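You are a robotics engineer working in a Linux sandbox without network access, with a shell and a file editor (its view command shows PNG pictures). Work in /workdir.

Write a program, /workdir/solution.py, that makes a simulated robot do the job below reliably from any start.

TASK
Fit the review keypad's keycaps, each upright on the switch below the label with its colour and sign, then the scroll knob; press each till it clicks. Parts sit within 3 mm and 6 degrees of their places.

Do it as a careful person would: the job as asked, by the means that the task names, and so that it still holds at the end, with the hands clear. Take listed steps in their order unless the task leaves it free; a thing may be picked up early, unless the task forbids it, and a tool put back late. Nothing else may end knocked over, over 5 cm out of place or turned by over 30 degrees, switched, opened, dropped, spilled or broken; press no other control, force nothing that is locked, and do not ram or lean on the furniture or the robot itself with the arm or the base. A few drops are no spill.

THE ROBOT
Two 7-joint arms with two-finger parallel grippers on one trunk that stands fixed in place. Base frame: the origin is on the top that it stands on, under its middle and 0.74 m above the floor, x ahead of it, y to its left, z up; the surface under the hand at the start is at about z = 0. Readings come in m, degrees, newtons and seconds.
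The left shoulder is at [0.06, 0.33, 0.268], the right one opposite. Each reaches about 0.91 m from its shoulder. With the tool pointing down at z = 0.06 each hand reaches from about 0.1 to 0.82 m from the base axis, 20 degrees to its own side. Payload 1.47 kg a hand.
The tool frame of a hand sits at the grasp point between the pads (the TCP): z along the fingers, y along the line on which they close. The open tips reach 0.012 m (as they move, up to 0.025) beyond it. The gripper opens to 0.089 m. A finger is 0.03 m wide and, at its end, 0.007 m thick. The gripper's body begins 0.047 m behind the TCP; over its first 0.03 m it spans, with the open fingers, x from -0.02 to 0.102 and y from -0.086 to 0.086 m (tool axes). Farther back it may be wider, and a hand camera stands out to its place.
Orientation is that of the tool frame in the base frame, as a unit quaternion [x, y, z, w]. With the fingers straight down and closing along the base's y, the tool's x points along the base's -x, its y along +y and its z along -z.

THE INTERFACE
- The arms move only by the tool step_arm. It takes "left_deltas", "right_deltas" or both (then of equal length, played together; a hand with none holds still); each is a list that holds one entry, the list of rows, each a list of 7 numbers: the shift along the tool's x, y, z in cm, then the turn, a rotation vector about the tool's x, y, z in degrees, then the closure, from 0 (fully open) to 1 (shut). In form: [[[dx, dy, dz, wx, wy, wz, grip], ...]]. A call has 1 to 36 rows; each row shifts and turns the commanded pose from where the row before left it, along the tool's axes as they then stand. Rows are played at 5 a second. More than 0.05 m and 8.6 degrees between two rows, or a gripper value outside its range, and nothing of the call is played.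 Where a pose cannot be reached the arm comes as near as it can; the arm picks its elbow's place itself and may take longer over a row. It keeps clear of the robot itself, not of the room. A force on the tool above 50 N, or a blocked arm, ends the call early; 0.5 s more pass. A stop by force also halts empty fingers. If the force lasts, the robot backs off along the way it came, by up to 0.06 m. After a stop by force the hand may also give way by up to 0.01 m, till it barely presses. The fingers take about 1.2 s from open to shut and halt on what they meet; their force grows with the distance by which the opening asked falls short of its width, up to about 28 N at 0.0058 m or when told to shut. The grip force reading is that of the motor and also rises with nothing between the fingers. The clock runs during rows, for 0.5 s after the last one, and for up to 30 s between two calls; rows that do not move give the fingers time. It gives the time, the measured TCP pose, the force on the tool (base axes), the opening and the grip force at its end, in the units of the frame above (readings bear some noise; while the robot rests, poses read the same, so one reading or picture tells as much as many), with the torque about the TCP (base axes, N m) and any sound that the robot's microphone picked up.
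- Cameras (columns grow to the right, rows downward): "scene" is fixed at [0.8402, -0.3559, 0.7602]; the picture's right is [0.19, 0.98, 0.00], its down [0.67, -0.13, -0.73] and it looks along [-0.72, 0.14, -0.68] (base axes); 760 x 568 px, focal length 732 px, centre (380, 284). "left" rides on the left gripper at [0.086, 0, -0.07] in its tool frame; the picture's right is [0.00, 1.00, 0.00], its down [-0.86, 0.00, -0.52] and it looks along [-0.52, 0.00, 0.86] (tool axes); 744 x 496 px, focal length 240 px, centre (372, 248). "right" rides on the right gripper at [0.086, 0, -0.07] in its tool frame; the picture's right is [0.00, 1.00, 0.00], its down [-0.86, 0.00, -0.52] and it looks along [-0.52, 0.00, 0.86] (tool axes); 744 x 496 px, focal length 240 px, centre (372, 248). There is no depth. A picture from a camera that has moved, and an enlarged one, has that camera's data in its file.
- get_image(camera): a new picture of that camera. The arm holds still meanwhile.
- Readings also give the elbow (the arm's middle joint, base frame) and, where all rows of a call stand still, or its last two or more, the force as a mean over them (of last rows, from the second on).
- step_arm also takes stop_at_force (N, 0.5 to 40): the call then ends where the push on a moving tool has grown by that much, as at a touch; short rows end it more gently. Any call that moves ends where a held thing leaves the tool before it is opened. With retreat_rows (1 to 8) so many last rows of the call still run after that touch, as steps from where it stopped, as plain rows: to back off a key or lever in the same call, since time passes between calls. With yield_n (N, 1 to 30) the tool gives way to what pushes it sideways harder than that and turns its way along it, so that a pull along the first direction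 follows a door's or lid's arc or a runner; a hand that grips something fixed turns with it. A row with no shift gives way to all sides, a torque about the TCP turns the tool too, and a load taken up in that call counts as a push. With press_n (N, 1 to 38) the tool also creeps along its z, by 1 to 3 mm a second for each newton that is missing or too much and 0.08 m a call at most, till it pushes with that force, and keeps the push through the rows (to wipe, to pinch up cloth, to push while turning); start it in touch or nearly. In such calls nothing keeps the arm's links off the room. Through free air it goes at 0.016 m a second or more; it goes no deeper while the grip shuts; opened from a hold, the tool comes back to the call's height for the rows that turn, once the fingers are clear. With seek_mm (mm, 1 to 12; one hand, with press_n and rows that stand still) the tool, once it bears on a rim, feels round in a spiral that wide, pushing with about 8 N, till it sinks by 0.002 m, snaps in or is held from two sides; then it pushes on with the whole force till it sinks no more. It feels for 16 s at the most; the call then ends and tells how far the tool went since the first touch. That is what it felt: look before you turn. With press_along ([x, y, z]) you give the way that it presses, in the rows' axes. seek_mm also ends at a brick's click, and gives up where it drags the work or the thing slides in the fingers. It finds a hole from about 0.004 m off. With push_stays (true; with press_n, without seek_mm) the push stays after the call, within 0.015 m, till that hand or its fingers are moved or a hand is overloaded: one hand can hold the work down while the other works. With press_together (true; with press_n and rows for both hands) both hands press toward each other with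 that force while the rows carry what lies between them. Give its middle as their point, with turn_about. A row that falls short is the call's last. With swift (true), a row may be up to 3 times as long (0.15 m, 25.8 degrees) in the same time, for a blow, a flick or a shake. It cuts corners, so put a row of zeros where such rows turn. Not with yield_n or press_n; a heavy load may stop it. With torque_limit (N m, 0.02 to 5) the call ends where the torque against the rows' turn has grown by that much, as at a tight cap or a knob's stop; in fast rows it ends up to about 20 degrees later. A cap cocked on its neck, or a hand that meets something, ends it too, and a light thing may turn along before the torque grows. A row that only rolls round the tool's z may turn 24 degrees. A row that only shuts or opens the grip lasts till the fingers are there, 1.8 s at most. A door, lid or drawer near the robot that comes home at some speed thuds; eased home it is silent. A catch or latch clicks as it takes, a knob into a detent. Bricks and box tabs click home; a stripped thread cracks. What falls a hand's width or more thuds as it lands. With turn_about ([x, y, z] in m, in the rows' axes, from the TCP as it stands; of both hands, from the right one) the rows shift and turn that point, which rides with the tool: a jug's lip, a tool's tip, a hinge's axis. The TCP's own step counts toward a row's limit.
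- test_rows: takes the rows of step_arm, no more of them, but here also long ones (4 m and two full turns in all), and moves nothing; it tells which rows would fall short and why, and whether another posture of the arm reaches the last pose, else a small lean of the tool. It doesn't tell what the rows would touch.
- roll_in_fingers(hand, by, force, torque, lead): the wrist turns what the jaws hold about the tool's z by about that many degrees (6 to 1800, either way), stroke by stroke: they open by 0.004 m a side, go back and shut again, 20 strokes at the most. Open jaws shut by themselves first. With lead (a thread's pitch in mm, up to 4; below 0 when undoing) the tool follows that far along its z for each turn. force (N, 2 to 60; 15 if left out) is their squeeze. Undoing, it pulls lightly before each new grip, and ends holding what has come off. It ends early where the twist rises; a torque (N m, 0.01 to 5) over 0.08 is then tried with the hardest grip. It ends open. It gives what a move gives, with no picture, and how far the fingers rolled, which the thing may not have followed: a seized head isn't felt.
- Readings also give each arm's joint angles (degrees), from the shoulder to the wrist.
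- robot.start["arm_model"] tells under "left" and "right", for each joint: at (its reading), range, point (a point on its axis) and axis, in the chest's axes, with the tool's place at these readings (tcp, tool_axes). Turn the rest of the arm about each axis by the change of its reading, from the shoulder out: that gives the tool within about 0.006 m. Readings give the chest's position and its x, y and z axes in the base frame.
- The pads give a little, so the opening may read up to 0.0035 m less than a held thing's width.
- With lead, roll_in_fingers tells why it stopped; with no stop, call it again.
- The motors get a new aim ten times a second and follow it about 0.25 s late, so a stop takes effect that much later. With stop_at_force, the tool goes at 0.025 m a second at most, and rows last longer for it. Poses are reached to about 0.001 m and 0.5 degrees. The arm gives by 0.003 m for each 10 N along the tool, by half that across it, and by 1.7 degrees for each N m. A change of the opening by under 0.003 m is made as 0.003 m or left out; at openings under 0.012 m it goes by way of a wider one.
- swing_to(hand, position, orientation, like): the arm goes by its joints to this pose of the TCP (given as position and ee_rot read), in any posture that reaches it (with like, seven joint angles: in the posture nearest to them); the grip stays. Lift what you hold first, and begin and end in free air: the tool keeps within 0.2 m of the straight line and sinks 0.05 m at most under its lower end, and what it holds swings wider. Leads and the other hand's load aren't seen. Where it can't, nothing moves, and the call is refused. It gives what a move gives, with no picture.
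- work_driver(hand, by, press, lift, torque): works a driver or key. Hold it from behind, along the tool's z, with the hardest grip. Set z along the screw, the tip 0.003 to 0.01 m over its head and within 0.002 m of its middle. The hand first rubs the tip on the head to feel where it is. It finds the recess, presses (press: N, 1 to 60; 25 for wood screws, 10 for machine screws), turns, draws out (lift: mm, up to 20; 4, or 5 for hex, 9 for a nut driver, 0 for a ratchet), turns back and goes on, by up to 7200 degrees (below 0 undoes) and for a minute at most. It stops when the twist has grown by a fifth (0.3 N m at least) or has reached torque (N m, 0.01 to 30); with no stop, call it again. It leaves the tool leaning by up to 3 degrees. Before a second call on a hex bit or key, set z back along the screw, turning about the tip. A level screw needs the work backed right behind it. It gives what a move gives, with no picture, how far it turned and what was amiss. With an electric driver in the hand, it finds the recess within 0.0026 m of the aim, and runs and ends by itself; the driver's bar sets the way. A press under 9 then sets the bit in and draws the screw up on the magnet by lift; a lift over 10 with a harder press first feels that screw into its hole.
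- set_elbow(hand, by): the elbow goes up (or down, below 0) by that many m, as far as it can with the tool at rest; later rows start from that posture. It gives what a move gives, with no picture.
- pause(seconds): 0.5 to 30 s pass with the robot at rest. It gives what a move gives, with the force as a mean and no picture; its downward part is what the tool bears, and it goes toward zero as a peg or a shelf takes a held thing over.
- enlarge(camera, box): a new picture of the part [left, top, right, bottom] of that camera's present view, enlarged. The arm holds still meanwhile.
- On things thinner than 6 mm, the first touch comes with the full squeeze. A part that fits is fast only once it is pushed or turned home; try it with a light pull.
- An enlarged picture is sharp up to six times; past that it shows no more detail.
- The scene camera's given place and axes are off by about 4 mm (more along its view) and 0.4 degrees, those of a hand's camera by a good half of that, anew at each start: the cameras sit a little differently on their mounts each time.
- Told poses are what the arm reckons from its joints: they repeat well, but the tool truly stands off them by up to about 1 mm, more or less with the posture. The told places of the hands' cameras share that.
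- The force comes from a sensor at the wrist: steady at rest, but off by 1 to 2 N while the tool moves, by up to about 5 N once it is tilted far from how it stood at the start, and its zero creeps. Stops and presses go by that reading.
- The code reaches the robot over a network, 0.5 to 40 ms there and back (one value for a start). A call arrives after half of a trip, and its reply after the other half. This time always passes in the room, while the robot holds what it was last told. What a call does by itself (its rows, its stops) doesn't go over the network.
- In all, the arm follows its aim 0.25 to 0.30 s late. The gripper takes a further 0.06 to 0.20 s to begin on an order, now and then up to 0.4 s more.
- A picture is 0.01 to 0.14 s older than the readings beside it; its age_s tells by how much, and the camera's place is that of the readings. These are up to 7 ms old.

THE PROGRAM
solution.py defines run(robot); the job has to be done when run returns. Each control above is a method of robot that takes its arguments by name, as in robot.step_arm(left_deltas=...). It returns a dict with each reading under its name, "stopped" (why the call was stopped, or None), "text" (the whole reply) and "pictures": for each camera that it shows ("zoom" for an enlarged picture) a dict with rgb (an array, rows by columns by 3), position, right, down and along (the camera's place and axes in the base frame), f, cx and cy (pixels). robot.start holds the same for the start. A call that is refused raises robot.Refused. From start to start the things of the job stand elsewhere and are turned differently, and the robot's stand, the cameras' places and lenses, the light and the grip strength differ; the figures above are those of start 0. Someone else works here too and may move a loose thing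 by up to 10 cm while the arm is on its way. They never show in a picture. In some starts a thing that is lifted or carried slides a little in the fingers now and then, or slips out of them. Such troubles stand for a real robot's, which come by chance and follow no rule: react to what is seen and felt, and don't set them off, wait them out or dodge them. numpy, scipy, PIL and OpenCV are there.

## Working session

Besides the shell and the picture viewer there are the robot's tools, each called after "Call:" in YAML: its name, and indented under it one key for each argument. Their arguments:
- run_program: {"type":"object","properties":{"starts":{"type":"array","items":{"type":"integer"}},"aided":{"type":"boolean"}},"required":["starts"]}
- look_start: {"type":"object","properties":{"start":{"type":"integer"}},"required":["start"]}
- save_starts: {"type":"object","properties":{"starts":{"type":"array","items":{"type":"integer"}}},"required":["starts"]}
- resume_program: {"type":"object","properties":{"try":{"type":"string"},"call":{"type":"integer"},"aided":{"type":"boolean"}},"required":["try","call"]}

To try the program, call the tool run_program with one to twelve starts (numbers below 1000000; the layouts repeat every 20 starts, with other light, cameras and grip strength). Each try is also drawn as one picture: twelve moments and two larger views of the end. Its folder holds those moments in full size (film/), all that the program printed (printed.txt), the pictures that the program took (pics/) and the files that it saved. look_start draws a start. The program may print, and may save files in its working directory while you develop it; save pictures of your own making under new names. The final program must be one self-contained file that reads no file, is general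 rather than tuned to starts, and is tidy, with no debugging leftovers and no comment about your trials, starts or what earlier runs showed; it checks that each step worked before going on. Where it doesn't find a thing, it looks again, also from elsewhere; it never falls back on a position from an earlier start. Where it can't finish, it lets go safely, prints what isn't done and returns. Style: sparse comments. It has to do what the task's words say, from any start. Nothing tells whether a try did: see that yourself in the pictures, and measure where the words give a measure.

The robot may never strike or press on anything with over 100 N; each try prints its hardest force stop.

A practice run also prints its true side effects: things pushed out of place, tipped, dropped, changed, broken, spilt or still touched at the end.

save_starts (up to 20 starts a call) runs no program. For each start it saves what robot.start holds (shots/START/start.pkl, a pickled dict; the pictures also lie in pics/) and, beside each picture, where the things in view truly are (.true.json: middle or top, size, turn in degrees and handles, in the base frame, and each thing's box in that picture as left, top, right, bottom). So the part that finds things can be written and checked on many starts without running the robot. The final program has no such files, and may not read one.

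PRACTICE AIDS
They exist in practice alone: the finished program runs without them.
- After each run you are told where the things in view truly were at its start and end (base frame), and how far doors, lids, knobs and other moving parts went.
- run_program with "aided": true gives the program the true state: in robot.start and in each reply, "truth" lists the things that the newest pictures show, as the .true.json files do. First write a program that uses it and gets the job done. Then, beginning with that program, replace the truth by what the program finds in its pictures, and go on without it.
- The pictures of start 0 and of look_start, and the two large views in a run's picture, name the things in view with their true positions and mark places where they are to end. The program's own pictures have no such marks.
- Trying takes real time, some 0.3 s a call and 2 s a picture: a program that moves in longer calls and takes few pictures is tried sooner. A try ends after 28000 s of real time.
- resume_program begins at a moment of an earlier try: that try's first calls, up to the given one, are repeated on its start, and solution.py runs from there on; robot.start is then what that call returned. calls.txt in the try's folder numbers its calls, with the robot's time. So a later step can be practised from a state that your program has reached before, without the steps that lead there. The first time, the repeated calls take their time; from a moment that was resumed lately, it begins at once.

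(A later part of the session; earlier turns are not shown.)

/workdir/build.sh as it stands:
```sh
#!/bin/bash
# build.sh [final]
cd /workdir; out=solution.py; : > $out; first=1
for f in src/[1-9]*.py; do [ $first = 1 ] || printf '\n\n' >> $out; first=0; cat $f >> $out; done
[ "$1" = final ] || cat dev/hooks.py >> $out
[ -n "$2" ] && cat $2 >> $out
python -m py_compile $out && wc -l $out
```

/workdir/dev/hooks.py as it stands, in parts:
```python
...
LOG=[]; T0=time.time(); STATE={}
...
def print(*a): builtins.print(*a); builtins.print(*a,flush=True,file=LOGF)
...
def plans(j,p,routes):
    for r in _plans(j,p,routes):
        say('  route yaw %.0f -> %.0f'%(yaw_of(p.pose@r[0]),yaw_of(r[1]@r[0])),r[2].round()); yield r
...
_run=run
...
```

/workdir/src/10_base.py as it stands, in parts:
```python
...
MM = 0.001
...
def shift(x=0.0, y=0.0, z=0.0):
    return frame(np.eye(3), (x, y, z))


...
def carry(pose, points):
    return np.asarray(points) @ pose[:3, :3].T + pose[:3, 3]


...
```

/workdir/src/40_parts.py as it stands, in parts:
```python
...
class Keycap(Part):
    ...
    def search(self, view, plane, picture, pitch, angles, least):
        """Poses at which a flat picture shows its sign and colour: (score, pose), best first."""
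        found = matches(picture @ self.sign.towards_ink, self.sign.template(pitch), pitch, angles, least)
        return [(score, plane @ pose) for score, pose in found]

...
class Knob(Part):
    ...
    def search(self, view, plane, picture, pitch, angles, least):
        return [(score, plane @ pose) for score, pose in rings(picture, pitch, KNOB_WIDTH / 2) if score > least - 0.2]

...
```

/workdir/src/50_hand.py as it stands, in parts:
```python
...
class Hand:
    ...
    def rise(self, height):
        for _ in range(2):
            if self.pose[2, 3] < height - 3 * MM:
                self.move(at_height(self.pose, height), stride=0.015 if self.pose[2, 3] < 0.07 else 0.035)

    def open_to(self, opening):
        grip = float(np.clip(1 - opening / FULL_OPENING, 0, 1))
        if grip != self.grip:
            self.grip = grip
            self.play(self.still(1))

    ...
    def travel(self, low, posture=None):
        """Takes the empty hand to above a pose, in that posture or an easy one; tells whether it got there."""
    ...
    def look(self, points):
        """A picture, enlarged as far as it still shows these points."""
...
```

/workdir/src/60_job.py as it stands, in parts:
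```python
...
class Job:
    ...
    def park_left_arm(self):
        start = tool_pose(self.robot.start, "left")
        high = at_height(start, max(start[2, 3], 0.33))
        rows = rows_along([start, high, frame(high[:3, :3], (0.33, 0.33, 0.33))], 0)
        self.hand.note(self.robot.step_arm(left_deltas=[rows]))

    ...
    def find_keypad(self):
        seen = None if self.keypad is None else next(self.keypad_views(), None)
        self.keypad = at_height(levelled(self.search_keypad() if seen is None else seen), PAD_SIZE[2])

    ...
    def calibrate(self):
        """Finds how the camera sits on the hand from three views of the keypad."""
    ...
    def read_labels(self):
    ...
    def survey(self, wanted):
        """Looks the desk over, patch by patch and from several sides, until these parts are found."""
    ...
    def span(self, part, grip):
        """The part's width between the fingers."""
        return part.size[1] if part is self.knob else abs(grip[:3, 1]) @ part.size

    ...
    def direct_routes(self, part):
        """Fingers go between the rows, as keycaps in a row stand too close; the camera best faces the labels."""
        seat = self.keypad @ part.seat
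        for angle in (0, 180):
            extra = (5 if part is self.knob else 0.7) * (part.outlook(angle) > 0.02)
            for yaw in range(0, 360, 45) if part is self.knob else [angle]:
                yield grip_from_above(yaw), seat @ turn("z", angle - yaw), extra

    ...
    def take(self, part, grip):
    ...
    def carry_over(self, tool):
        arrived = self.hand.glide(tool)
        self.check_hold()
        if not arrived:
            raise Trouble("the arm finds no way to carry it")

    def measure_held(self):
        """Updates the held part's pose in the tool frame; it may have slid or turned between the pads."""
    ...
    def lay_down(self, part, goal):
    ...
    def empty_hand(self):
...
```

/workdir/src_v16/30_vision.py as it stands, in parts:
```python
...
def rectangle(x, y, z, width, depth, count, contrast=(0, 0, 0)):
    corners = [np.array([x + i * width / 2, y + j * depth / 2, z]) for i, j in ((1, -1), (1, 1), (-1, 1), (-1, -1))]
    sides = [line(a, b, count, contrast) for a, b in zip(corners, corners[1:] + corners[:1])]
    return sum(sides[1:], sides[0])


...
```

View /workdir/dev/o.png

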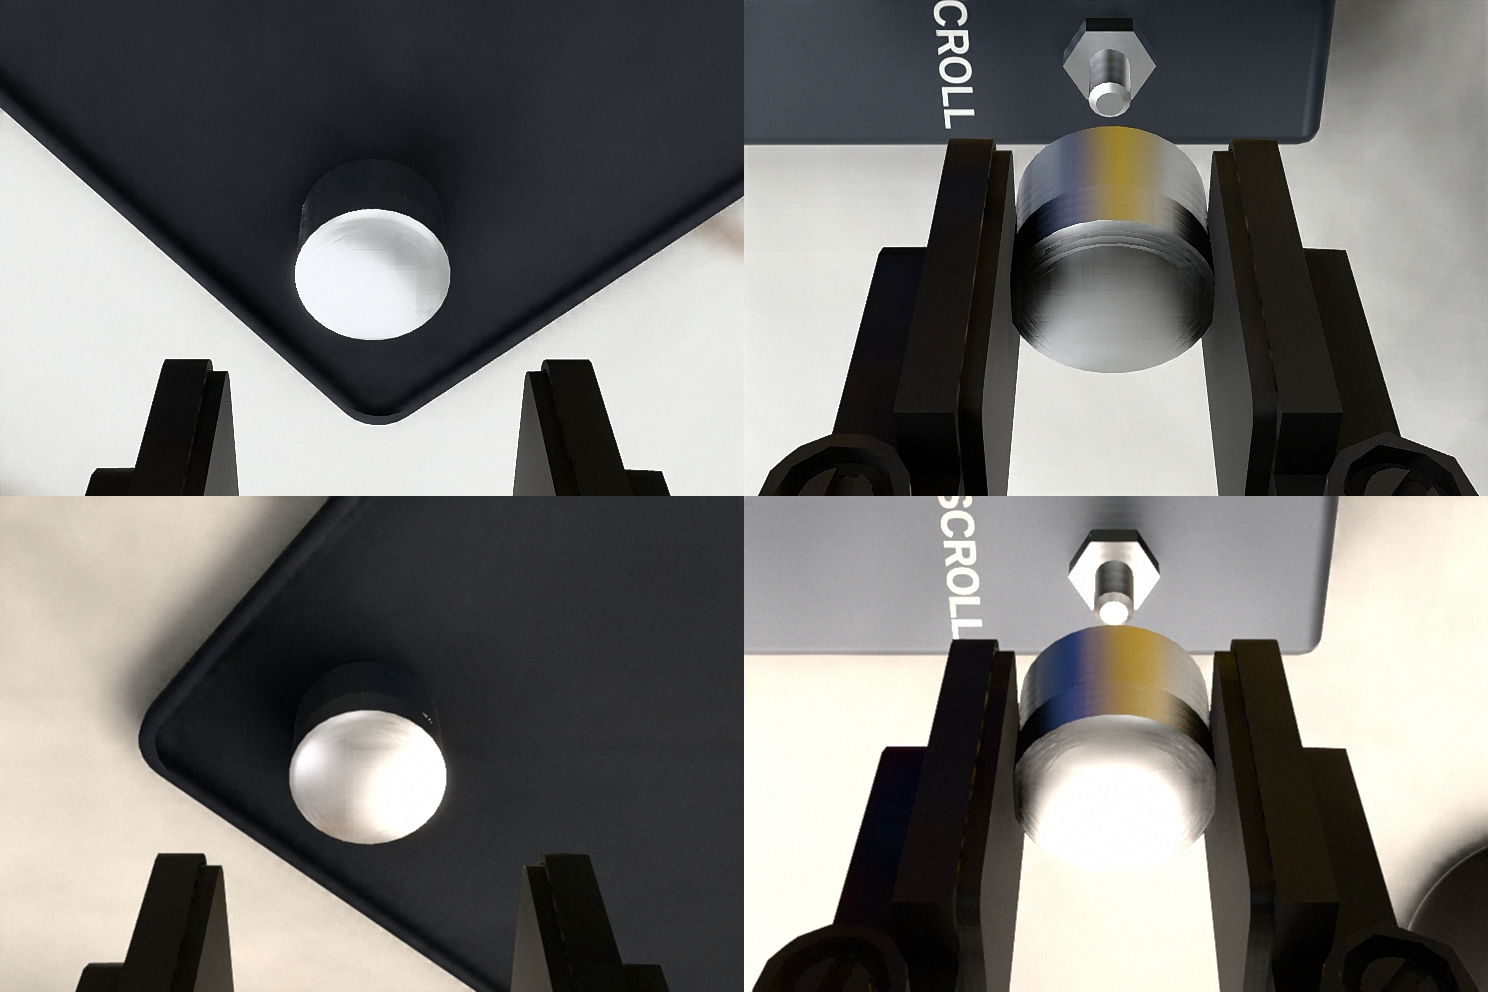

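```bash
cd /workdir && cat > dev/slides.py <<'E'
import sys,re,glob,os
for d in sys.argv[1:]:
  for r in sorted(glob.glob(f'/workdir/runs/{d}*')):
    f=r+'/log.txt' if os.path.exists(r+'/log.txt') else r+'/printed.txt'
    n=0; out=[]; first=False; at={}; mv=[]
    for l in open(f):
        if ' taken ' in l: n+=1; first=True
        elif 'held #' in l:
            z=float(re.findall(r'\[([^\[\]]*)\]',l)[2].split()[2])
            if z<-1.3: out.append(f'{n}{"" if first else "*"}:{z}')
            first=False
        elif re.search(r'\]\s+at \w+ \[',l):
            k=l.split(' at ')[1].split()[0]; p=[round(float(x)) for x in re.findall(r'\[([^\[\]]*)\]',l)[1].split()]+[round(float(l.split('yaw')[1].split()[0]))]
            if k in at: mv.append(f'{k}@{n} {at[k]}->{p}')
            at[k]=p
    if out or mv: print(r[-11:],' '.join(out),'|',' '.join(mv))
E
python dev/slides.py 016 019 021
```

```text
016_start20  | reply@1 [405, -248, 22, -92]->[407, -195, 23, -92] five@3 [357, -180, 21, -97]->[406, -309, 19, 169]
016_start32 9:-3.7 11*:-2.12 12:-2.33 | 
016_start33  | five@3 [291, -247, 21, -99]->[344, -284, 20, -100]
016_start35  | undo@3 [354, -433, 17, -177]->[408, -431, 17, 180]
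019_start43 2:-1.39 5:-1.48 12:-1.72 | 
019_start46 2:-3.81 | 
019_start49 8:-3.14 8*:-2.65 12:-2.67 | 
019_start50 4:-2.11 10:-5.05 | 
019_start57  | up@11 [211, -340, 20, -90]->[275, -365, 19, -88]
021_start61 5:-1.81 | 
021_start71  | five@3 [348, -188, 20, -93]->[391, -210, 19, -97]
021_start72 3:-2.91 | 
021_start73 14:-1.34 | 
021_start74 10*:-1.59 | 
021_start75  | down@8 [294, -302, 18, -87]->[279, -361, 17, -93]
021_start79  | down@5 [278, -180, 21, -94]->[339, -189, 19, -94]
```

```bash
cd /workdir && cat > dev/x6.py <<'E'

def work(self):
    h=self.hand
    self.park_left_arm(); self.find_keypad(); self.calibrate(); self.read_labels(); self.survey(self.parts)
    n=0
    for i in (4,1,10,7,6):
        part=self.parts[i]; STATE['part']=part.name
        try:
            grip,goal,posture=next(self.plans(part,self.direct_routes(part)))
            h.open_to(self.span(part,grip)+10*MM); h.travel(part.pose@grip,posture)
            for k in range(9):
                self.take(part,grip); home=part.pose; n+=1
                for _ in range(2):
                    self.carry_over(shift(0.0,0.12)@home@grip); self.carry_over(home@grip)
                self.measure_held(); self.lay_down(part,home); h.open_to(self.span(part,grip)+10*MM)
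        except Trouble as t:
            print(n,part.name,t); self.empty_hand(); h.rise(0.2); h.look(carry(shift(*h.pose[:2,3]),rectangle(0,0,0,0.25,0.25,3).points))
    raise SystemExit
Job.work=work
def run(robot):
    try: _run(robot)
    except SystemExit: pass
    except Exception: traceback.print_exc(file=__import__('sys').stdout)
    pickle.dump(LOG,open('views.pkl','wb'))
E
./build.sh dev dev/x6.py
```

```text
1351 solution.py
```

Call:
run_program:
  starts: [32,49,50,46]

```text
start 32: the program ran to its end; ended at 898 s after 822 calls; force stops 0; side effects: none; picture: runs/022_start32/film.png
truly, at the start (base frame, m): review keypad middle [0.306, -0.112, 0.017], turned 168.0 degrees; one-star keycap middle [0.214, -0.259, 0.012], turned -84.0 degrees; two-star keycap middle [0.317, -0.347, 0.012], turned -98.0 degrees; three-star keycap middle [0.265, -0.391, 0.012], turned 0.0 degrees; four-star keycap middle [0.266, -0.303, 0.012], turned -86.0 degrees; five-star keycap middle [0.318, -0.259, 0.012], turned -95.0 degrees; remove keycap middle [0.369, -0.385, 0.012], turned -87.0 degrees; report keycap middle [0.37, -0.265, 0.012], turned -94.0 degrees; reply keycap middle [0.37, -0.325, 0.012], turned -90.0 degrees; up keycap middle [0.213, -0.347, 0.012], turned -90.0 degrees; down keycap middle [0.266, -0.259, 0.012], turned -90.0 degrees; undo keycap middle [0.317, -0.391, 0.012], turned 180.0 degrees; done keycap middle [0.214, -0.303, 0.012], turned -81.0 degrees; scroll knob middle [0.213, -0.391, 0.013], turned -90.0 degrees; index card middle [0.29, -0.64, 0.0], turned -6.0 degrees; left mouse button middle [0.455, 0.06, 0.031], slid to -0.0 (shut 0.0, open 0.001)
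truly, at the end (base frame, m): review keypad middle [0.306, -0.112, 0.017], turned 168.0 degrees; one-star keycap middle [0.218, -0.256, 0.012], turned -84.0 degrees; two-star keycap middle [0.323, -0.351, 0.012], turned -95.0 degrees; three-star keycap middle [0.269, -0.388, 0.012], turned 0.0 degrees; four-star keycap middle [0.27, -0.3, 0.012], turned -86.0 degrees; five-star keycap middle [0.323, -0.26, 0.012], turned -97.0 degrees; remove keycap middle [0.373, -0.383, 0.012], turned -87.0 degrees; report keycap middle [0.376, -0.266, 0.012], turned -94.0 degrees; reply keycap middle [0.375, -0.32, 0.012], turned -90.0 degrees; up keycap middle [0.217, -0.344, 0.012], turned -90.0 degrees; down keycap middle [0.27, -0.256, 0.012], turned -90.0 degrees; undo keycap middle [0.321, -0.388, 0.012], turned 180.0 degrees; done keycap middle [0.218, -0.3, 0.012], turned -81.0 degrees; scroll knob middle [0.217, -0.388, 0.013], turned -90.0 degrees; keycap tray middle [0.295, -0.322, 0.004], turned -90.0 degrees; highlighter middle [0.505, -0.24, 0.009], turned -75.0 degrees
truly, parts that move: left mouse button slides from 0 (shut) to 1 (open) mm: -0 at the start, -0 to -0 on the way, -0 at the end; right mouse button slides from 0 (shut) to 1 (open) mm: -0 at the start, -0 to -0 on the way, -0 at the end
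18 undo the fingers didn't get round it

start 49: the program ran to its end; ended at 909 s after 833 calls; force stops 0; side effects: none; picture: runs/022_start49/film.png
truly, at the start (base frame, m): review keypad middle [0.212, -0.001, 0.017], turned 111.0 degrees; one-star keycap middle [0.213, -0.206, 0.012], turned -82.0 degrees; two-star keycap middle [0.319, -0.291, 0.012], turned -96.0 degrees; three-star keycap middle [0.268, -0.337, 0.012], turned 2.0 degrees; four-star keycap middle [0.266, -0.249, 0.012], turned -84.0 degrees; five-star keycap middle [0.316, -0.203, 0.012], turned -93.0 degrees; remove keycap middle [0.372, -0.327, 0.012], turned -85.0 degrees; report keycap middle [0.369, -0.207, 0.012], turned -92.0 degrees; reply keycap middle [0.37, -0.267, 0.012], turned -88.0 degrees; up keycap middle [0.215, -0.294, 0.012], turned -88.0 degrees; down keycap middle [0.265, -0.205, 0.012], turned -88.0 degrees; undo keycap middle [0.32, -0.335, 0.012], turned -178.0 degrees; done keycap middle [0.214, -0.25, 0.012], turned -79.0 degrees; scroll knob middle [0.216, -0.338, 0.013], turned -88.0 degrees; mug middle [0.549, -0.04, 0.038], turned -115.0 degrees; desk fan vanes middle [0.687, -0.544, 0.265], turned to 0.0 degrees (shut 0.0, open 180.0)
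truly, at the end (base frame, m): review keypad middle [0.212, -0.001, 0.017], turned 111.0 degrees; one-star keycap middle [0.215, -0.205, 0.012], turned -82.0 degrees; two-star keycap middle [0.325, -0.287, 0.012], turned -97.0 degrees; three-star keycap middle [0.271, -0.335, 0.012], turned 2.0 degrees; four-star keycap middle [0.268, -0.247, 0.012], turned -84.0 degrees; five-star keycap middle [0.319, -0.202, 0.012], turned -93.0 degrees; remove keycap middle [0.375, -0.325, 0.012], turned -85.0 degrees; report keycap middle [0.37, -0.205, 0.012], turned -92.0 degrees; reply keycap middle [0.375, -0.263, 0.012], turned -88.0 degrees; up keycap middle [0.218, -0.293, 0.012], turned -88.0 degrees; down keycap middle [0.267, -0.203, 0.012], turned -88.0 degrees; undo keycap middle [0.325, -0.334, 0.012], turned -177.0 degrees; done keycap middle [0.216, -0.249, 0.012], turned -79.0 degrees; scroll knob middle [0.219, -0.337, 0.013], turned -88.0 degrees; keycap tray middle [0.295, -0.268, 0.004], turned -88.0 degrees; highlighter middle [0.505, -0.19, 0.009], turned -75.0 degrees
truly, parts that move: desk fan vanes turns from 0 (shut) to 180 (open) degrees: 0 at the start, 0 to 0 on the way, 0 at the end; right mouse button slides from 0 (shut) to 1 (open) mm: -0 at the start, -0 to -0 on the way, -0 at the end; left mouse button slides from 0 (shut) to 1 (open) mm: -0 at the start, -0 to -0 on the way, -0 at the end
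1 five the arm finds no way to carry it

start 50: the program ran to its end; ended at 889 s after 824 calls; force stops 0; side effects: none; picture: runs/022_start50/film.png
truly, at the start (base frame, m): review keypad middle [0.198, 0.028, 0.017], turned -130.0 degrees; one-star keycap middle [0.208, -0.191, 0.012], turned -87.0 degrees; two-star keycap middle [0.308, -0.284, 0.012], turned -101.0 degrees; three-star keycap middle [0.254, -0.325, 0.012], turned -3.0 degrees; four-star keycap middle [0.258, -0.237, 0.012], turned -89.0 degrees; five-star keycap middle [0.312, -0.196, 0.012], turned -98.0 degrees; remove keycap middle [0.358, -0.325, 0.012], turned -90.0 degrees; report keycap middle [0.364, -0.205, 0.012], turned -97.0 degrees; reply keycap middle [0.361, -0.265, 0.012], turned -93.0 degrees; up keycap middle [0.204, -0.279, 0.012], turned -93.0 degrees; down keycap middle [0.26, -0.194, 0.012], turned -93.0 degrees; undo keycap middle [0.306, -0.328, 0.012], turned 177.0 degrees; done keycap middle [0.206, -0.235, 0.012], turned -84.0 degrees; scroll knob middle [0.202, -0.323, 0.013], turned -93.0 degrees; rubber stamp middle [0.32, -0.43, 0.039], turned -85.0 degrees; ink pad middle [0.454, -0.43, 0.006], turned -90.0 degrees
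truly, at the end (base frame, m): review keypad middle [0.198, 0.028, 0.017], turned -130.0 degrees; one-star keycap middle [0.213, -0.187, 0.012], turned -87.0 degrees; two-star keycap middle [0.313, -0.285, 0.012], turned -97.0 degrees; three-star keycap middle [0.259, -0.322, 0.012], turned -3.0 degrees; four-star keycap middle [0.263, -0.234, 0.012], turned -89.0 degrees; five-star keycap middle [0.318, -0.195, 0.012], turned -98.0 degrees; remove keycap middle [0.363, -0.32, 0.012], turned -90.0 degrees; report keycap middle [0.369, -0.204, 0.012], turned -98.0 degrees; reply keycap middle [0.365, -0.262, 0.012], turned -93.0 degrees; up keycap middle [0.209, -0.275, 0.012], turned -93.0 degrees; down keycap middle [0.265, -0.19, 0.012], turned -93.0 degrees; undo keycap middle [0.311, -0.324, 0.012], turned 177.0 degrees; done keycap middle [0.211, -0.231, 0.012], turned -84.0 degrees; scroll knob middle [0.207, -0.319, 0.013], turned -93.0 degrees; keycap tray middle [0.288, -0.257, 0.004], turned -93.0 degrees; highlighter middle [0.505, -0.19, 0.009], turned -75.0 degrees
truly, parts that move: left mouse button slides from 0 (shut) to 1 (open) mm: -0 at the start, -0 to -0 on the way, -0 at the end; right mouse button slides from 0 (shut) to 1 (open) mm: -0 at the start, -0 to -0 on the way, -0 at the end; right arrow key slides from 0 (shut) to 1 (open) mm: -0 at the start, -0 to -0 on the way, -0 at the end
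18 undo the fingers didn't get round it

start 46: the program ran to its end; ended at 900 s after 820 calls; force stops 0; side effects: none; picture: runs/022_start46/film.png
truly, at the start (base frame, m): review keypad middle [0.209, -0.035, 0.017], turned -87.0 degrees; one-star keycap middle [0.216, -0.215, 0.012], turned -84.0 degrees; two-star keycap middle [0.32, -0.303, 0.012], turned -98.0 degrees; three-star keycap middle [0.268, -0.347, 0.012], turned 0.0 degrees; four-star keycap middle [0.268, -0.259, 0.012], turned -86.0 degrees; five-star keycap middle [0.32, -0.215, 0.012], turned -95.0 degrees; remove keycap middle [0.372, -0.341, 0.012], turned -87.0 degrees; report keycap middle [0.372, -0.221, 0.012], turned -94.0 degrees; reply keycap middle [0.372, -0.281, 0.012], turned -90.0 degrees; up keycap middle [0.216, -0.303, 0.012], turned -90.0 degrees; down keycap middle [0.268, -0.215, 0.012], turned -90.0 degrees; undo keycap middle [0.32, -0.347, 0.012], turned -180.0 degrees; done keycap middle [0.216, -0.259, 0.012], turned -81.0 degrees; scroll knob middle [0.216, -0.347, 0.013], turned -90.0 degrees; rubber stamp middle [0.32, -0.43, 0.039], turned -85.0 degrees; ink pad middle [0.454, -0.43, 0.006], turned -90.0 degrees
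truly, at the end (base frame, m): review keypad middle [0.209, -0.035, 0.017], turned -87.0 degrees; one-star keycap middle [0.222, -0.211, 0.012], turned -84.0 degrees; two-star keycap middle [0.327, -0.305, 0.012], turned -94.0 degrees; three-star keycap middle [0.275, -0.342, 0.012], turned 0.0 degrees; four-star keycap middle [0.274, -0.254, 0.012], turned -86.0 degrees; five-star keycap middle [0.326, -0.215, 0.012], turned -96.0 degrees; remove keycap middle [0.378, -0.336, 0.012], turned -87.0 degrees; report keycap middle [0.378, -0.224, 0.012], turned -94.0 degrees; reply keycap middle [0.378, -0.278, 0.012], turned -90.0 degrees; up keycap middle [0.222, -0.299, 0.012], turned -90.0 degrees; down keycap middle [0.274, -0.21, 0.012], turned -90.0 degrees; undo keycap middle [0.327, -0.342, 0.012], turned -180.0 degrees; done keycap middle [0.222, -0.255, 0.012], turned -81.0 degrees; scroll knob middle [0.223, -0.343, 0.013], turned -90.0 degrees; keycap tray middle [0.3, -0.276, 0.004], turned -90.0 degrees; highlighter middle [0.505, -0.19, 0.009], turned -75.0 degrees
truly, parts that move: right mouse button slides from 0 (shut) to 1 (open) mm: -0 at the start, -0 to -0 on the way, -0 at the end; left mouse button slides from 0 (shut) to 1 (open) mm: -0 at the start, -0 to -0 on the way, -0 at the end
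18 undo the fingers didn't get round it
```

```bash
cd /workdir; python dev/slides.py 022; grep -c " taken " runs/022*/log.txt; grep -B3 -A2 "get round" runs/022_start50/log.txt | cut -c1-260; grep "lay_down" runs/022_start50/log.txt | head -3 | cut -c1-30,170-300; grep " taken " runs/022_start50/log.txt | head -10 | cut -c1-100
```

```text
022_start32 3:-3.42 9:-2.26 11:-1.37 12:-3.34 13:-1.34 15:-4.16 18:-2.81 20:-2.02 22:-2.77 23:-3.96 25:-1.93 32:-2.69 | 
022_start46 10:-3.1 22:-2.92 27:-2.95 34:-2.33 | 
022_start49 6:-2.14 20:-1.62 23:-2.1 34:-2.19 | 
022_start50 3:-3.6 10:-3.86 14:-3.01 16:-1.42 18:-2.7 31:-1.36 | 
runs/022_start32/log.txt:36
runs/022_start46/log.txt:36
runs/022_start49/log.txt:37
runs/022_start50/log.txt:36
[1031| 456]    stop/heard: stopped in row 8 (right hand): the force on the tool changed by as much as was asked; the commanded pose now lies on the row's line, as far along as the tool got None [ 309.3 -287.8   35.3] open 0.022 ['lay_down']
[1039| 461]   route yaw -3 -> 50 [ -85.   18.   97.  145.  151.  -40. -142.]
[1053| 470]    stop/heard: stopped in row 5 (right hand): the force on the tool changed by as much as was asked; the commanded pose now lies on the row's line, as far along as the tool got None [ 307.6 -327.1   36.6] open 0.0319 ['take']
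18 undo the fingers didn't get round it
[1059| 473]   route yaw -93 -> -130 [-44.  21.  68. 132. 151. -43. -42.]
[1077| 484]   taken [ 362.27 -263.74   20.28] yaw -93.0 tilt [0. 0.] [0.98 0.97] open 0.022 J [-45.  22.  68. 132. 150. -44. -42.]
[ 143|  69]    stop/heard: stoong as the tool got None [ 311.9 -197.2   34.1] open 0.022 ['lay_down']
[ 188|  92]    stop/heard: stoong as the tool got None [ 312.  -197.5   33.1] open 0.022 ['lay_down']
[ 237| 115]    stop/heard: stoong as the tool got None [ 311.5 -197.5   36.1] open 0.022 ['lay_down']
[ 116|  57]   taken [ 311.81 -197.01   20.57] yaw -98.3 tilt [0. 0.] [0.99 0.92] open 0.022 J [-38. 
[ 160|  80]   taken [ 311.82 -196.84   20.65] yaw -98.4 tilt [0. 0.] [0.98 0.92] open 0.022 J [-39. 
[ 206| 103]   taken [ 312.2  -197.66   20.63] yaw -98.6 tilt [0. 0.] [0.99 0.89] open 0.022 J [-38. 
[ 259| 125]   taken [ 311.66 -197.52   20.33] yaw -98.7 tilt [0. 0.] [0.98 0.9 ] open 0.022 J [-37. 
[ 317| 148]   taken [ 312.14 -197.35   20.61] yaw -98.6 tilt [0. 0.] [0.98 0.91] open 0.022 J [-37. 
[ 369| 170]   taken [ 312.32 -197.8    20.63] yaw -98.5 tilt [0. 0.] [0.98 0.91] open 0.022 J [-38. 
[ 424| 193]   taken [ 311.95 -198.25   20.35] yaw -98.5 tilt [0. 0.] [0.99 0.91] open 0.022 J [-36. 
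[ 482| 216]   taken [ 312.96 -198.65   20.84] yaw -98.3 tilt [0. 0.] [0.99 0.91] open 0.022 J [-36. 
[ 541| 239]   taken [ 313.62 -198.78   20.61] yaw -98.4 tilt [0. 0.] [0.98 0.91] open 0.022 J [-36. 
[ 604| 265]   taken [ 308.48 -283.85   20.25] yaw -101.3 tilt [0. 0.] [0.99 0.86] open 0.022 J [-70.
```

```bash
cd /workdir && cat build.sh && ./build.sh final && wc -l solution.py && sed -n 1,420p solution.py
```

```text
#!/bin/bash
# build.sh [final]
cd /workdir; out=solution.py; : > $out; first=1
for f in src/[1-9]*.py; do [ $first = 1 ] || printf '\n\n' >> $out; first=0; cat $f >> $out; done
[ "$1" = final ] || cat dev/hooks.py >> $out
[ -n "$2" ] && cat $2 >> $out
python -m py_compile $out && wc -l $out
1246 solution.py
1246 solution.py
"""Fits the keycaps and then the scroll knob onto the review keypad, with the right arm.

Poses are 4x4 matrices in the base frame. A part's frame lies in the middle of its top,
the keypad's in the middle of its plate; x is the signs' right, y their up.
"""
from dataclasses import dataclass
from itertools import islice

import cv2
import numpy as np
from scipy.optimize import least_squares
from scipy.spatial.transform import Rotation

MM = 0.001

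# The keypad, its keycaps and its knob.
PAD_SIZE = np.array([190, 136, 20]) * MM
SWITCHES = ([(-72 + 28 * i, 38, 22) for i in range(5)]          # x, y, keycap width (mm)
            + [(-63 + 47 * i, -4, 40) for i in range(3)]
            + [(-72 + 28 * i, -46, 22) for i in (0, 1, 3, 4)])
SHAFT = (75, 34)
LABEL_RISE, LABEL_HEIGHT = 20.5 * MM, 15 * MM
LABELS_MIDDLE = (-16 * MM, 16 * MM)
CAP_DEPTH, CAP_HEIGHT, CAP_BEVEL = 22 * MM, 16 * MM, 2 * MM
SYMBOL_SCALE, WORD_SCALE = 1.211, 0.918                         # a keycap's sign against its label's
PRINT_RISE = 0.24 * MM
KNOB_WIDTH, KNOB_HEIGHT, KNOB_SIDE = 24 * MM, 18 * MM, 17 * MM
LOOK_SCALE = 0.996                                              # parts look a little smaller than they are
STEM_TOP, SHAFT_TOP, SEAT = 9 * MM, 14 * MM, 4 * MM             # above the plate
STEM_ENTERED = 3.2 * MM                                         # a part less high over its seat is on its stem

# The hand.
FULL_OPENING, FINGER_WIDTH, FINGER_THICKNESS, TIP = 89 * MM, 30 * MM, 7 * MM, 24 * MM
HAND_CORNERS = np.array([[x, y, TIP + 10 * MM] for x in (-0.02, 0.02) for y in (-0.027, 0.027)]
                        + [[x, y, -0.047] for x in (-0.02, 0.102) for y in (-0.07, 0.07)])
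GRIP_RISE = 12.5 * MM                                           # of the TCP over a held part's top
CARRY_HEIGHT = 0.085
UNFOLDED = [25, -15, 0, 130, 0, 65]                             # a roomy posture, less the last joint
UP = np.array([0.0, 0.0, 1.0])


class Trouble(Exception):
    """A step did not work out."""


# ---------------------------------------------------------------- poses

def frame(axes, origin):
    pose = np.eye(4)
    pose[:3, :3], pose[:3, 3] = axes, origin
    return pose


def shift(x=0.0, y=0.0, z=0.0):
    return frame(np.eye(3), (x, y, z))


def turn(axis, degrees):
    return frame(Rotation.from_euler(axis, degrees, degrees=True).as_matrix(), 0)


def twist(six):
    """The pose for a shift and a rotation vector."""
    return frame(Rotation.from_rotvec(six[3:6]).as_matrix(), six[:3])


def difference(start, end):
    """Shift and rotation vector from start to end, in start's axes."""
    step = inverse(start) @ end
    return np.r_[step[:3, 3], Rotation.from_matrix(step[:3, :3]).as_rotvec()]


def inverse(pose):
    return frame(pose[:3, :3].T, -pose[:3, :3].T @ pose[:3, 3])


def carry(pose, points):
    return np.asarray(points) @ pose[:3, :3].T + pose[:3, 3]


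def yaw_of(pose):
    return np.degrees(np.arctan2(pose[1, 0], pose[0, 0]))


def tilt_of(pose):
    return np.degrees(np.arccos(np.clip(pose[2, 2], -1, 1)))


def levelled(pose):
    return shift(*pose[:3, 3]) @ turn("z", yaw_of(pose))


def at_height(pose, z):
    return shift(z=z - pose[2, 3]) @ pose


def pointing_down(x, y, z, yaw):
    return shift(x, y, z) @ turn("z", yaw) @ turn("x", 180)


def apart(a, b):
    return np.linalg.norm(a[:2, 3] - b[:2, 3])


def wrap(degrees):
    return (degrees + 180) % 360 - 180




# ---------------------------------------------------------------- the arm

class Chain:
    """Kinematics of the right arm; postures are rows of seven angles in degrees."""

    def __init__(self, start):
        model = start["arm_model"]["right"]
        chest = frame(np.transpose(start["chest axes"]), start["chest position"])
        self.at, self.limits = np.array(model["at"]), np.array(model["range"])
        self.points = carry(chest, model["point"])
        self.axes = np.array(model["axis"]) @ chest[:3, :3].T
        self.axes /= np.linalg.norm(self.axes, axis=1, keepdims=True)
        self.tool = chest @ frame(Rotation.from_matrix(np.transpose(model["tool_axes"])).as_matrix(), model["tcp"])
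        self.shoulder = self.points[1]
        self.seeds = np.random.default_rng(0).uniform([-110, -60, -110, 100, -170, -70, -170],
                                                      [110, 60, 110, 170, 170, 70, 170], (240, 7))

    def forward(self, postures):
        """Tool poses, joint points and joint axes."""
        link = np.tile(np.eye(4), (len(postures), 1, 1))
        points, axes = [], []
        for point, axis, angles in zip(self.points, self.axes, (postures - self.at).T):
            points.append(link[:, :3, :3] @ point + link[:, :3, 3])
            axes.append(link[:, :3, :3] @ axis)
            joint = np.tile(np.eye(4), (len(postures), 1, 1))
            joint[:, :3, :3] = Rotation.from_rotvec(np.outer(angles, axis), degrees=True).as_matrix()
            joint[:, :3, 3] = point - joint[:, :3, :3] @ point
            link = link @ joint
        return link @ self.tool, np.stack(points, 1), np.stack(axes, 1)

    def solve(self, target, seeds=None):
        """The posture that each seed leads to, and whether it reaches the tool pose."""
        postures = np.array(self.seeds if seeds is None else seeds, float)
        for _ in range(25):
            tools, points, axes = self.forward(postures)
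            spin = Rotation.from_matrix(target[:3, :3] @ tools[:, :3, :3].transpose(0, 2, 1)).as_rotvec()
            error = np.c_[target[:3, 3] - tools[:, :3, 3], 0.3 * spin]
            jacobian = np.concatenate([np.cross(axes, tools[:, None, :3, 3] - points), 0.3 * axes], 2)
            normal = jacobian.transpose(0, 2, 1) @ jacobian + 1e-4 * np.eye(6)
            step = np.degrees(jacobian @ np.linalg.solve(normal, error[..., None]))[..., 0]
            step /= np.maximum(1, abs(step).max(1, keepdims=True) / 25)
            postures = np.clip(postures + step, self.limits[:, 0] + 2, self.limits[:, 1] - 2)
        return postures, np.linalg.norm(error, axis=1) < MM

    def options(self, target, height):
        """Postures at that height from which the tool can sink to the target, with their strain."""
        low, reached = self.solve(target)
        if reached.any():
            low = low[reached]
            high, reached = self.solve(at_height(target, max(height, target[2, 3])), low)
        if not reached.any():
            return np.zeros((0, 7)), np.zeros(0)
        return high[reached], np.maximum(self.strain(low), self.strain(high))[reached]

    def strain(self, postures):
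        """Grows near joint ends, with a low elbow and with the wrist close to the shoulder or the trunk."""
        points = self.forward(postures)[1]
        margin = np.minimum(postures - self.limits[:, 0], self.limits[:, 1] - postures)
        fold = np.linalg.norm(points[:, 4] - self.shoulder, axis=1)
        room = np.linalg.norm(points[:, 4, :2], axis=1)
        elbow_drop = self.shoulder[2] + 0.27 - points[:, 3, 2]
        return (4 * np.exp(-margin / 8).sum(1) + np.exp((0.235 - fold) / 0.015) + np.exp((0.11 - room) / 0.02)
                + (np.maximum(elbow_drop, 0) / 0.06) ** 2 + (postures[:, [0, 2]] ** 4).sum(1) / 110 ** 4)

    @staticmethod
    def wrist_kind(postures):
        """0 with the wrist bent the usual way, else 1 or -1 by the side to which it is turned over."""
        return np.sign(postures[:, 4]) * (postures[:, 5] < 0)

    @staticmethod
    def effort(starts, ends):
        """Joint travel from each start (rows) to each end (columns)."""
        return abs(starts[:, None] - ends[None]) @ (np.array([1, 2, 1, 1, 2, 1, 0.3]) / 150)

    def sag(self, start, end):
        """On the joints' straight way: the hand's lowest point, and how far the tool strays."""
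        tools = self.forward(np.linspace(start, end, 25))[0]
        lowest = min(carry(tool, HAND_CORNERS)[:, 2].min() for tool in tools)
        path = tools[:, :2, 3]
        line = np.linspace(path[0], path[-1], 25)
        return lowest, np.linalg.norm(path[:, None] - line[None], axis=2).min(1).max()




# ---------------------------------------------------------------- pictures

@dataclass
class View:
    rgb: np.ndarray
    f: float
    centre: np.ndarray
    pose: np.ndarray        # of the camera: x right, y down, z along

    def project(self, points):
        local = carry(inverse(self.pose), points)
        return self.centre + self.f * local[..., :2] / np.maximum(local[..., 2:], MM)

    def shows(self, points, boxes):
        """Which points lie in the picture and not behind one of the boxes."""
        pixels = self.project(points)
        inside = ((pixels > 3) & (pixels < np.array(self.rgb.shape[1::-1]) - 3)).all(1)
        return inside & ~hidden(points, self.pose[:3, 3], boxes)

    def grain(self, point):
        """The size of a pixel at that point."""
        return max(carry(inverse(self.pose), point)[2], MM) / self.f

    def flat(self, plane, size, pitch):
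        """The picture as it lies on a plane, seen from straight above."""
        x, y = grid(size, pitch)
        where = (self.project(carry(plane, np.dstack([x, y, 0 * x]))) - 0.5).astype(np.float32)
        blur = max(0.4 * pitch / self.grain(plane[:3, 3]), 0.3)
        source = cv2.GaussianBlur(self.rgb.astype(np.float32), (0, 0), blur)
        return cv2.remap(source, where, None, cv2.INTER_CUBIC, borderMode=cv2.BORDER_CONSTANT)


def linear(rgb):
    return np.float32(255 * (np.maximum(rgb, 0) / 255) ** 2.2)


def detail(image):
    return image - cv2.GaussianBlur(image, (0, 0), 5)


def grid(size, pitch):
    """The x and y of each pixel of a flat picture."""
    x, y = (pitch * (np.arange(n) - (n - 1) / 2) for n in np.round(np.divide(size, pitch)).astype(int))
    return np.meshgrid(x, -y)


@dataclass
class Edges:
    """Points on a thing's outlines, which run anticlockwise."""
    points: np.ndarray
    tangents: np.ndarray
    contrast: np.ndarray    # the colour inside less that outside; zero where unknown

    def __add__(self, other):
        return Edges(*map(np.vstack, zip(vars(self).values(), vars(other).values())))

    def __getitem__(self, which):
        return Edges(self.points[which], self.tangents[which], self.contrast[which])


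def line(start, end, count, contrast=(0, 0, 0)):
    along = np.subtract(end, start)
    points = start + np.outer(np.linspace(0.12, 0.88, count), along)
    return Edges(points, np.tile(along / np.linalg.norm(along), (count, 1)), np.tile(contrast, (count, 1)))


def rectangle(x, y, z, width, depth, count, contrast=(0, 0, 0)):
    corners = [np.array([x + i * width / 2, y + j * depth / 2, z]) for i, j in ((1, -1), (1, 1), (-1, 1), (-1, -1))]
    sides = [line(a, b, count, contrast) for a, b in zip(corners, corners[1:] + corners[:1])]
    return sum(sides[1:], sides[0])


def circle(z, radius, count):
    angles = np.linspace(0, 2 * np.pi, count, endpoint=False)
    cos, sin, none = np.cos(angles), np.sin(angles), 0 * angles
    return Edges(np.c_[radius * cos, radius * sin, none + z], np.c_[-sin, cos, none], np.zeros((count, 3)))


def hidden(points, eye, boxes):
    """Which points lie behind one of the boxes (pose of the middle, size)."""
    result = np.zeros(len(points), bool)
    for pose, size in boxes:
        start = carry(inverse(pose), eye)
        ray = carry(inverse(pose), points) - start + 1e-12
        near, far = (-np.divide(size, 2) - start) / ray, (np.divide(size, 2) - start) / ray
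        enters, leaves = np.minimum(near, far).max(1), np.maximum(near, far).min(1)
        result |= (enters < leaves) & (enters < 1) & (leaves > 0)
    return result


def trace(view, light, pose, edges, reach):
    """Finds each edge point in the picture: its pixel and outward normal, the bright side, whether it shows."""
    points = carry(pose, edges.points)
    pixels = view.project(points)
    along = view.project(points + MM * edges.tangents @ pose[:3, :3].T) - pixels
    normals = np.c_[-along[:, 1], along[:, 0]] / np.linalg.norm(along, axis=1, keepdims=True)
    steps, stride = np.linspace(-1, 1, 41, retstep=True)
    span = max(reach / view.grain(pose[:3, 3]), 2.5)
    where = (pixels[:, None] + span * steps[:, None] * normals[:, None] - 0.5).astype(np.float32)
    gap = np.float32(max(1, span * stride) * normals[:, None])
    inner, outer = (cv2.remap(light, where + side * gap, None, cv2.INTER_LINEAR, borderValue=[np.nan] * 3)
                    for side in (-1, 1))
    change = np.nan_to_num(inner - outer)
    known = np.linalg.norm(edges.contrast, axis=1, keepdims=True)
    response = np.where(known > 0, np.einsum("nkc,nc->nk", change, edges.contrast / (known + 1e-9)),
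                        np.linalg.norm(change, axis=2))
    best = (response * (1 - 0.5 * steps ** 2)).argmax(1)
    near = abs(steps - steps[best, None]) * span < 2.5
    peak = np.where(near, response, 0).max(1)
    weights = near * np.maximum(response - 0.6 * peak[:, None], 0)
    offsets = span * (weights @ steps) / (weights.sum(1) + 1e-9)
    shows = np.isfinite(inner + outer).all((1, 2)) & (peak > 4) & (best > 0) & (best < len(steps) - 1)
    bright = np.sign(np.einsum("nk,nkc->n", weights, change))
    return pixels + offsets[:, None] * normals, normals, bright, shows


def fit(view, guess, edges, leeway, reaches, start=None):
    """Lays the edges onto the picture, within the leeway (m and rad) about the guess.

    Gives the pose and which of the edge points agree with it."""
    if len(edges.points) < 8:
        return guess, np.zeros(1, bool)
    light = cv2.GaussianBlur(linear(view.rgb), (0, 0), 0.8)
    # Besides the pose, the state holds by how many pixels bright areas look too large, in print and on bodies.
    leeway = np.r_[leeway, 0.6, 0.3]
    state = np.r_[np.zeros(6) if start is None else difference(guess, start), 0, 0] / leeway
    glare = np.where(edges.contrast.any(1), 6, 7)

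    def misses(state):
        off = pixels - view.project(carry(guess @ twist(state * leeway), edges.points))
        return (off * normals).sum(1) - (state * leeway)[glare] * bright

    def residuals(state):
        off = misses(state)[shows] / tolerance
        return np.r_[np.sign(off) * np.sqrt(np.log1p(off ** 2)), state]

    for reach in reaches:
        pixels, normals, bright, shows = trace(view, light, guess @ twist(state * leeway), edges, reach)
        tolerance = max(0.15 * reach / view.grain(guess[:3, 3]), 0.5)
        state = least_squares(residuals, state, max_nfev=25).x
    return guess @ twist(state * leeway), shows & (abs(misses(state)) < 2.5 * tolerance)


def matches(image, template, pitch, angles, least):
    """Where a template lies in a flat picture: (score, pose in its plane), best first."""
    side = int(np.hypot(*image.shape[:2]))
    middle = (np.array(image.shape[::-1]) - 1) / 2
    grain = np.random.default_rng(0).normal(0, 2, (side, side)).astype(np.float32)
    found = []
    for angle in angles:
        warp = cv2.getRotationMatrix2D(tuple(middle), -float(angle), 1)
        warp[:, 2] += (side - 1) / 2 - middle
        turned = cv2.warpAffine(np.float32(image), warp, (side, side)) + grain
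        scores = cv2.matchTemplate(turned, np.float32(template), cv2.TM_CCOEFF_NORMED)
        peaks = (scores > least) & (scores == cv2.dilate(scores, np.ones((9, 9))))
        for row, column in np.argwhere(peaks):
            y, x = pitch * (np.array([row, column]) - (np.array(scores.shape) - 1) / 2)
            found.append((scores[row, column], turn("z", angle) @ shift(x, -y)))
    return sorted(found, key=lambda match: -match[0])


def distinct(found, distance, count):
    """The best few of the (score, pose) pairs that lie apart from each other."""
    kept = []
    for match in found:
        if all(apart(match[1], other[1]) > distance for other in kept):
            kept.append(match)
        if len(kept) == count:
            break
    return kept


def rings(image, pitch, radius):
    """Where a flat picture shows a circle of that radius: (score, pose in its plane), best first."""
    grey = cv2.GaussianBlur(image.mean(2), (0, 0), 0.8)
    slope = cv2.Sobel(grey, -1, 1, 0, scale=1 / 8) - 1j * cv2.Sobel(grey, -1, 0, 1, scale=1 / 8)
    lie = slope ** 2 / (abs(slope) ** 2 + 2 ** 2)
    x, y = grid([(2 * round(radius / pitch) + 7) * pitch] * 2, pitch)
    ring = np.exp(-((np.hypot(x, y) - radius) / (0.7 * pitch)) ** 2)
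    kernel = ring / ring.sum() * np.exp(2j * np.arctan2(y, x))
    scores = sum(cv2.filter2D(np.float32(part(lie)), -1, np.float32(part(kernel))) for part in (np.real, np.imag))
    x, y = grid(np.multiply(grey.shape[::-1], pitch), pitch)
    peaks = (scores > 0.45) & (scores == cv2.dilate(scores, np.ones((9, 9))))
    return sorted(zip(scores[peaks], map(shift, x[peaks], y[peaks])), key=lambda match: -match[0])


# ---------------------------------------------------------------- the parts

class Sign:
    """A label's colour and sign, scaled to the keycap that belongs to it."""
    PITCH = 0.1 * MM

    def __init__(self, view, label, width):
        self.size = np.array([width, CAP_DEPTH]) - 2 * CAP_BEVEL
        scale = WORD_SCALE if width > CAP_DEPTH + MM else SYMBOL_SCALE
        x, y = grid(self.size, self.PITCH)
        picture = view.flat(label, self.size / scale, self.PITCH / scale)
        inset = np.minimum(width / 2 - abs(x) / scale, LABEL_HEIGHT / 2 - abs(y) / scale)
        self.ground = np.median(picture[(inset > 0.6 * MM) & (inset < 1.2 * MM)], axis=0)
        picture[inset < 0.7 * MM] = self.ground
        unlike = np.linalg.norm(picture - self.ground, axis=2)
        self.ink = np.median(picture[unlike > 0.75 * unlike.max()], axis=0)
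        self.towards_ink = (self.ink - self.ground) / np.linalg.norm(self.ink - self.ground)
        contrast = linear(self.ink) - linear(self.ground)
        self.cover = cv2.GaussianBlur((linear(picture) - linear(self.ground)) @ contrast / (contrast @ contrast),
                                      (0, 0), 1)
        outlines = cv2.findContours(np.uint8(self.cover > 0.5), cv2.RETR_LIST, cv2.CHAIN_APPROX_NONE)[0]
        columns, rows = np.vstack(outlines)[::6, 0].T
        down, right = (slope[rows, columns] for slope in np.gradient(self.cover))
        steepness = np.hypot(down, right)[:, None]
        outward = np.c_[-right, down, 0 * down] / steepness
        points = np.c_[x[rows, columns], y[rows, columns], PRINT_RISE + 0 * down]
        points += outward * self.PITCH * (self.cover[rows, columns, None] - 0.5) / steepness
        self.edges = Edges(points, np.cross(UP, outward), np.tile(contrast, (len(points), 1)))

    def template(self, pitch):
        x, y = grid(self.size - 0.5 * MM, pitch)
        where = np.dstack([x, -y]) / self.PITCH + (np.array(self.cover.shape[::-1]) - 1) / 2
        return cv2.remap(cv2.GaussianBlur(self.cover, (0, 0), 0.5 * pitch / self.PITCH), np.float32(where), None,
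                         cv2.INTER_LINEAR)

    def has_colour(self, view, pose):
        pitch = 0.5 * MM
        seen = np.median(view.flat(pose, self.size - 0.5 * MM, pitch)[self.template(pitch) < 0.1], axis=0)
        wanted, tint = ((colour - colour.mean()) / (colour.max() + 1) for colour in (self.ground, seen))
```

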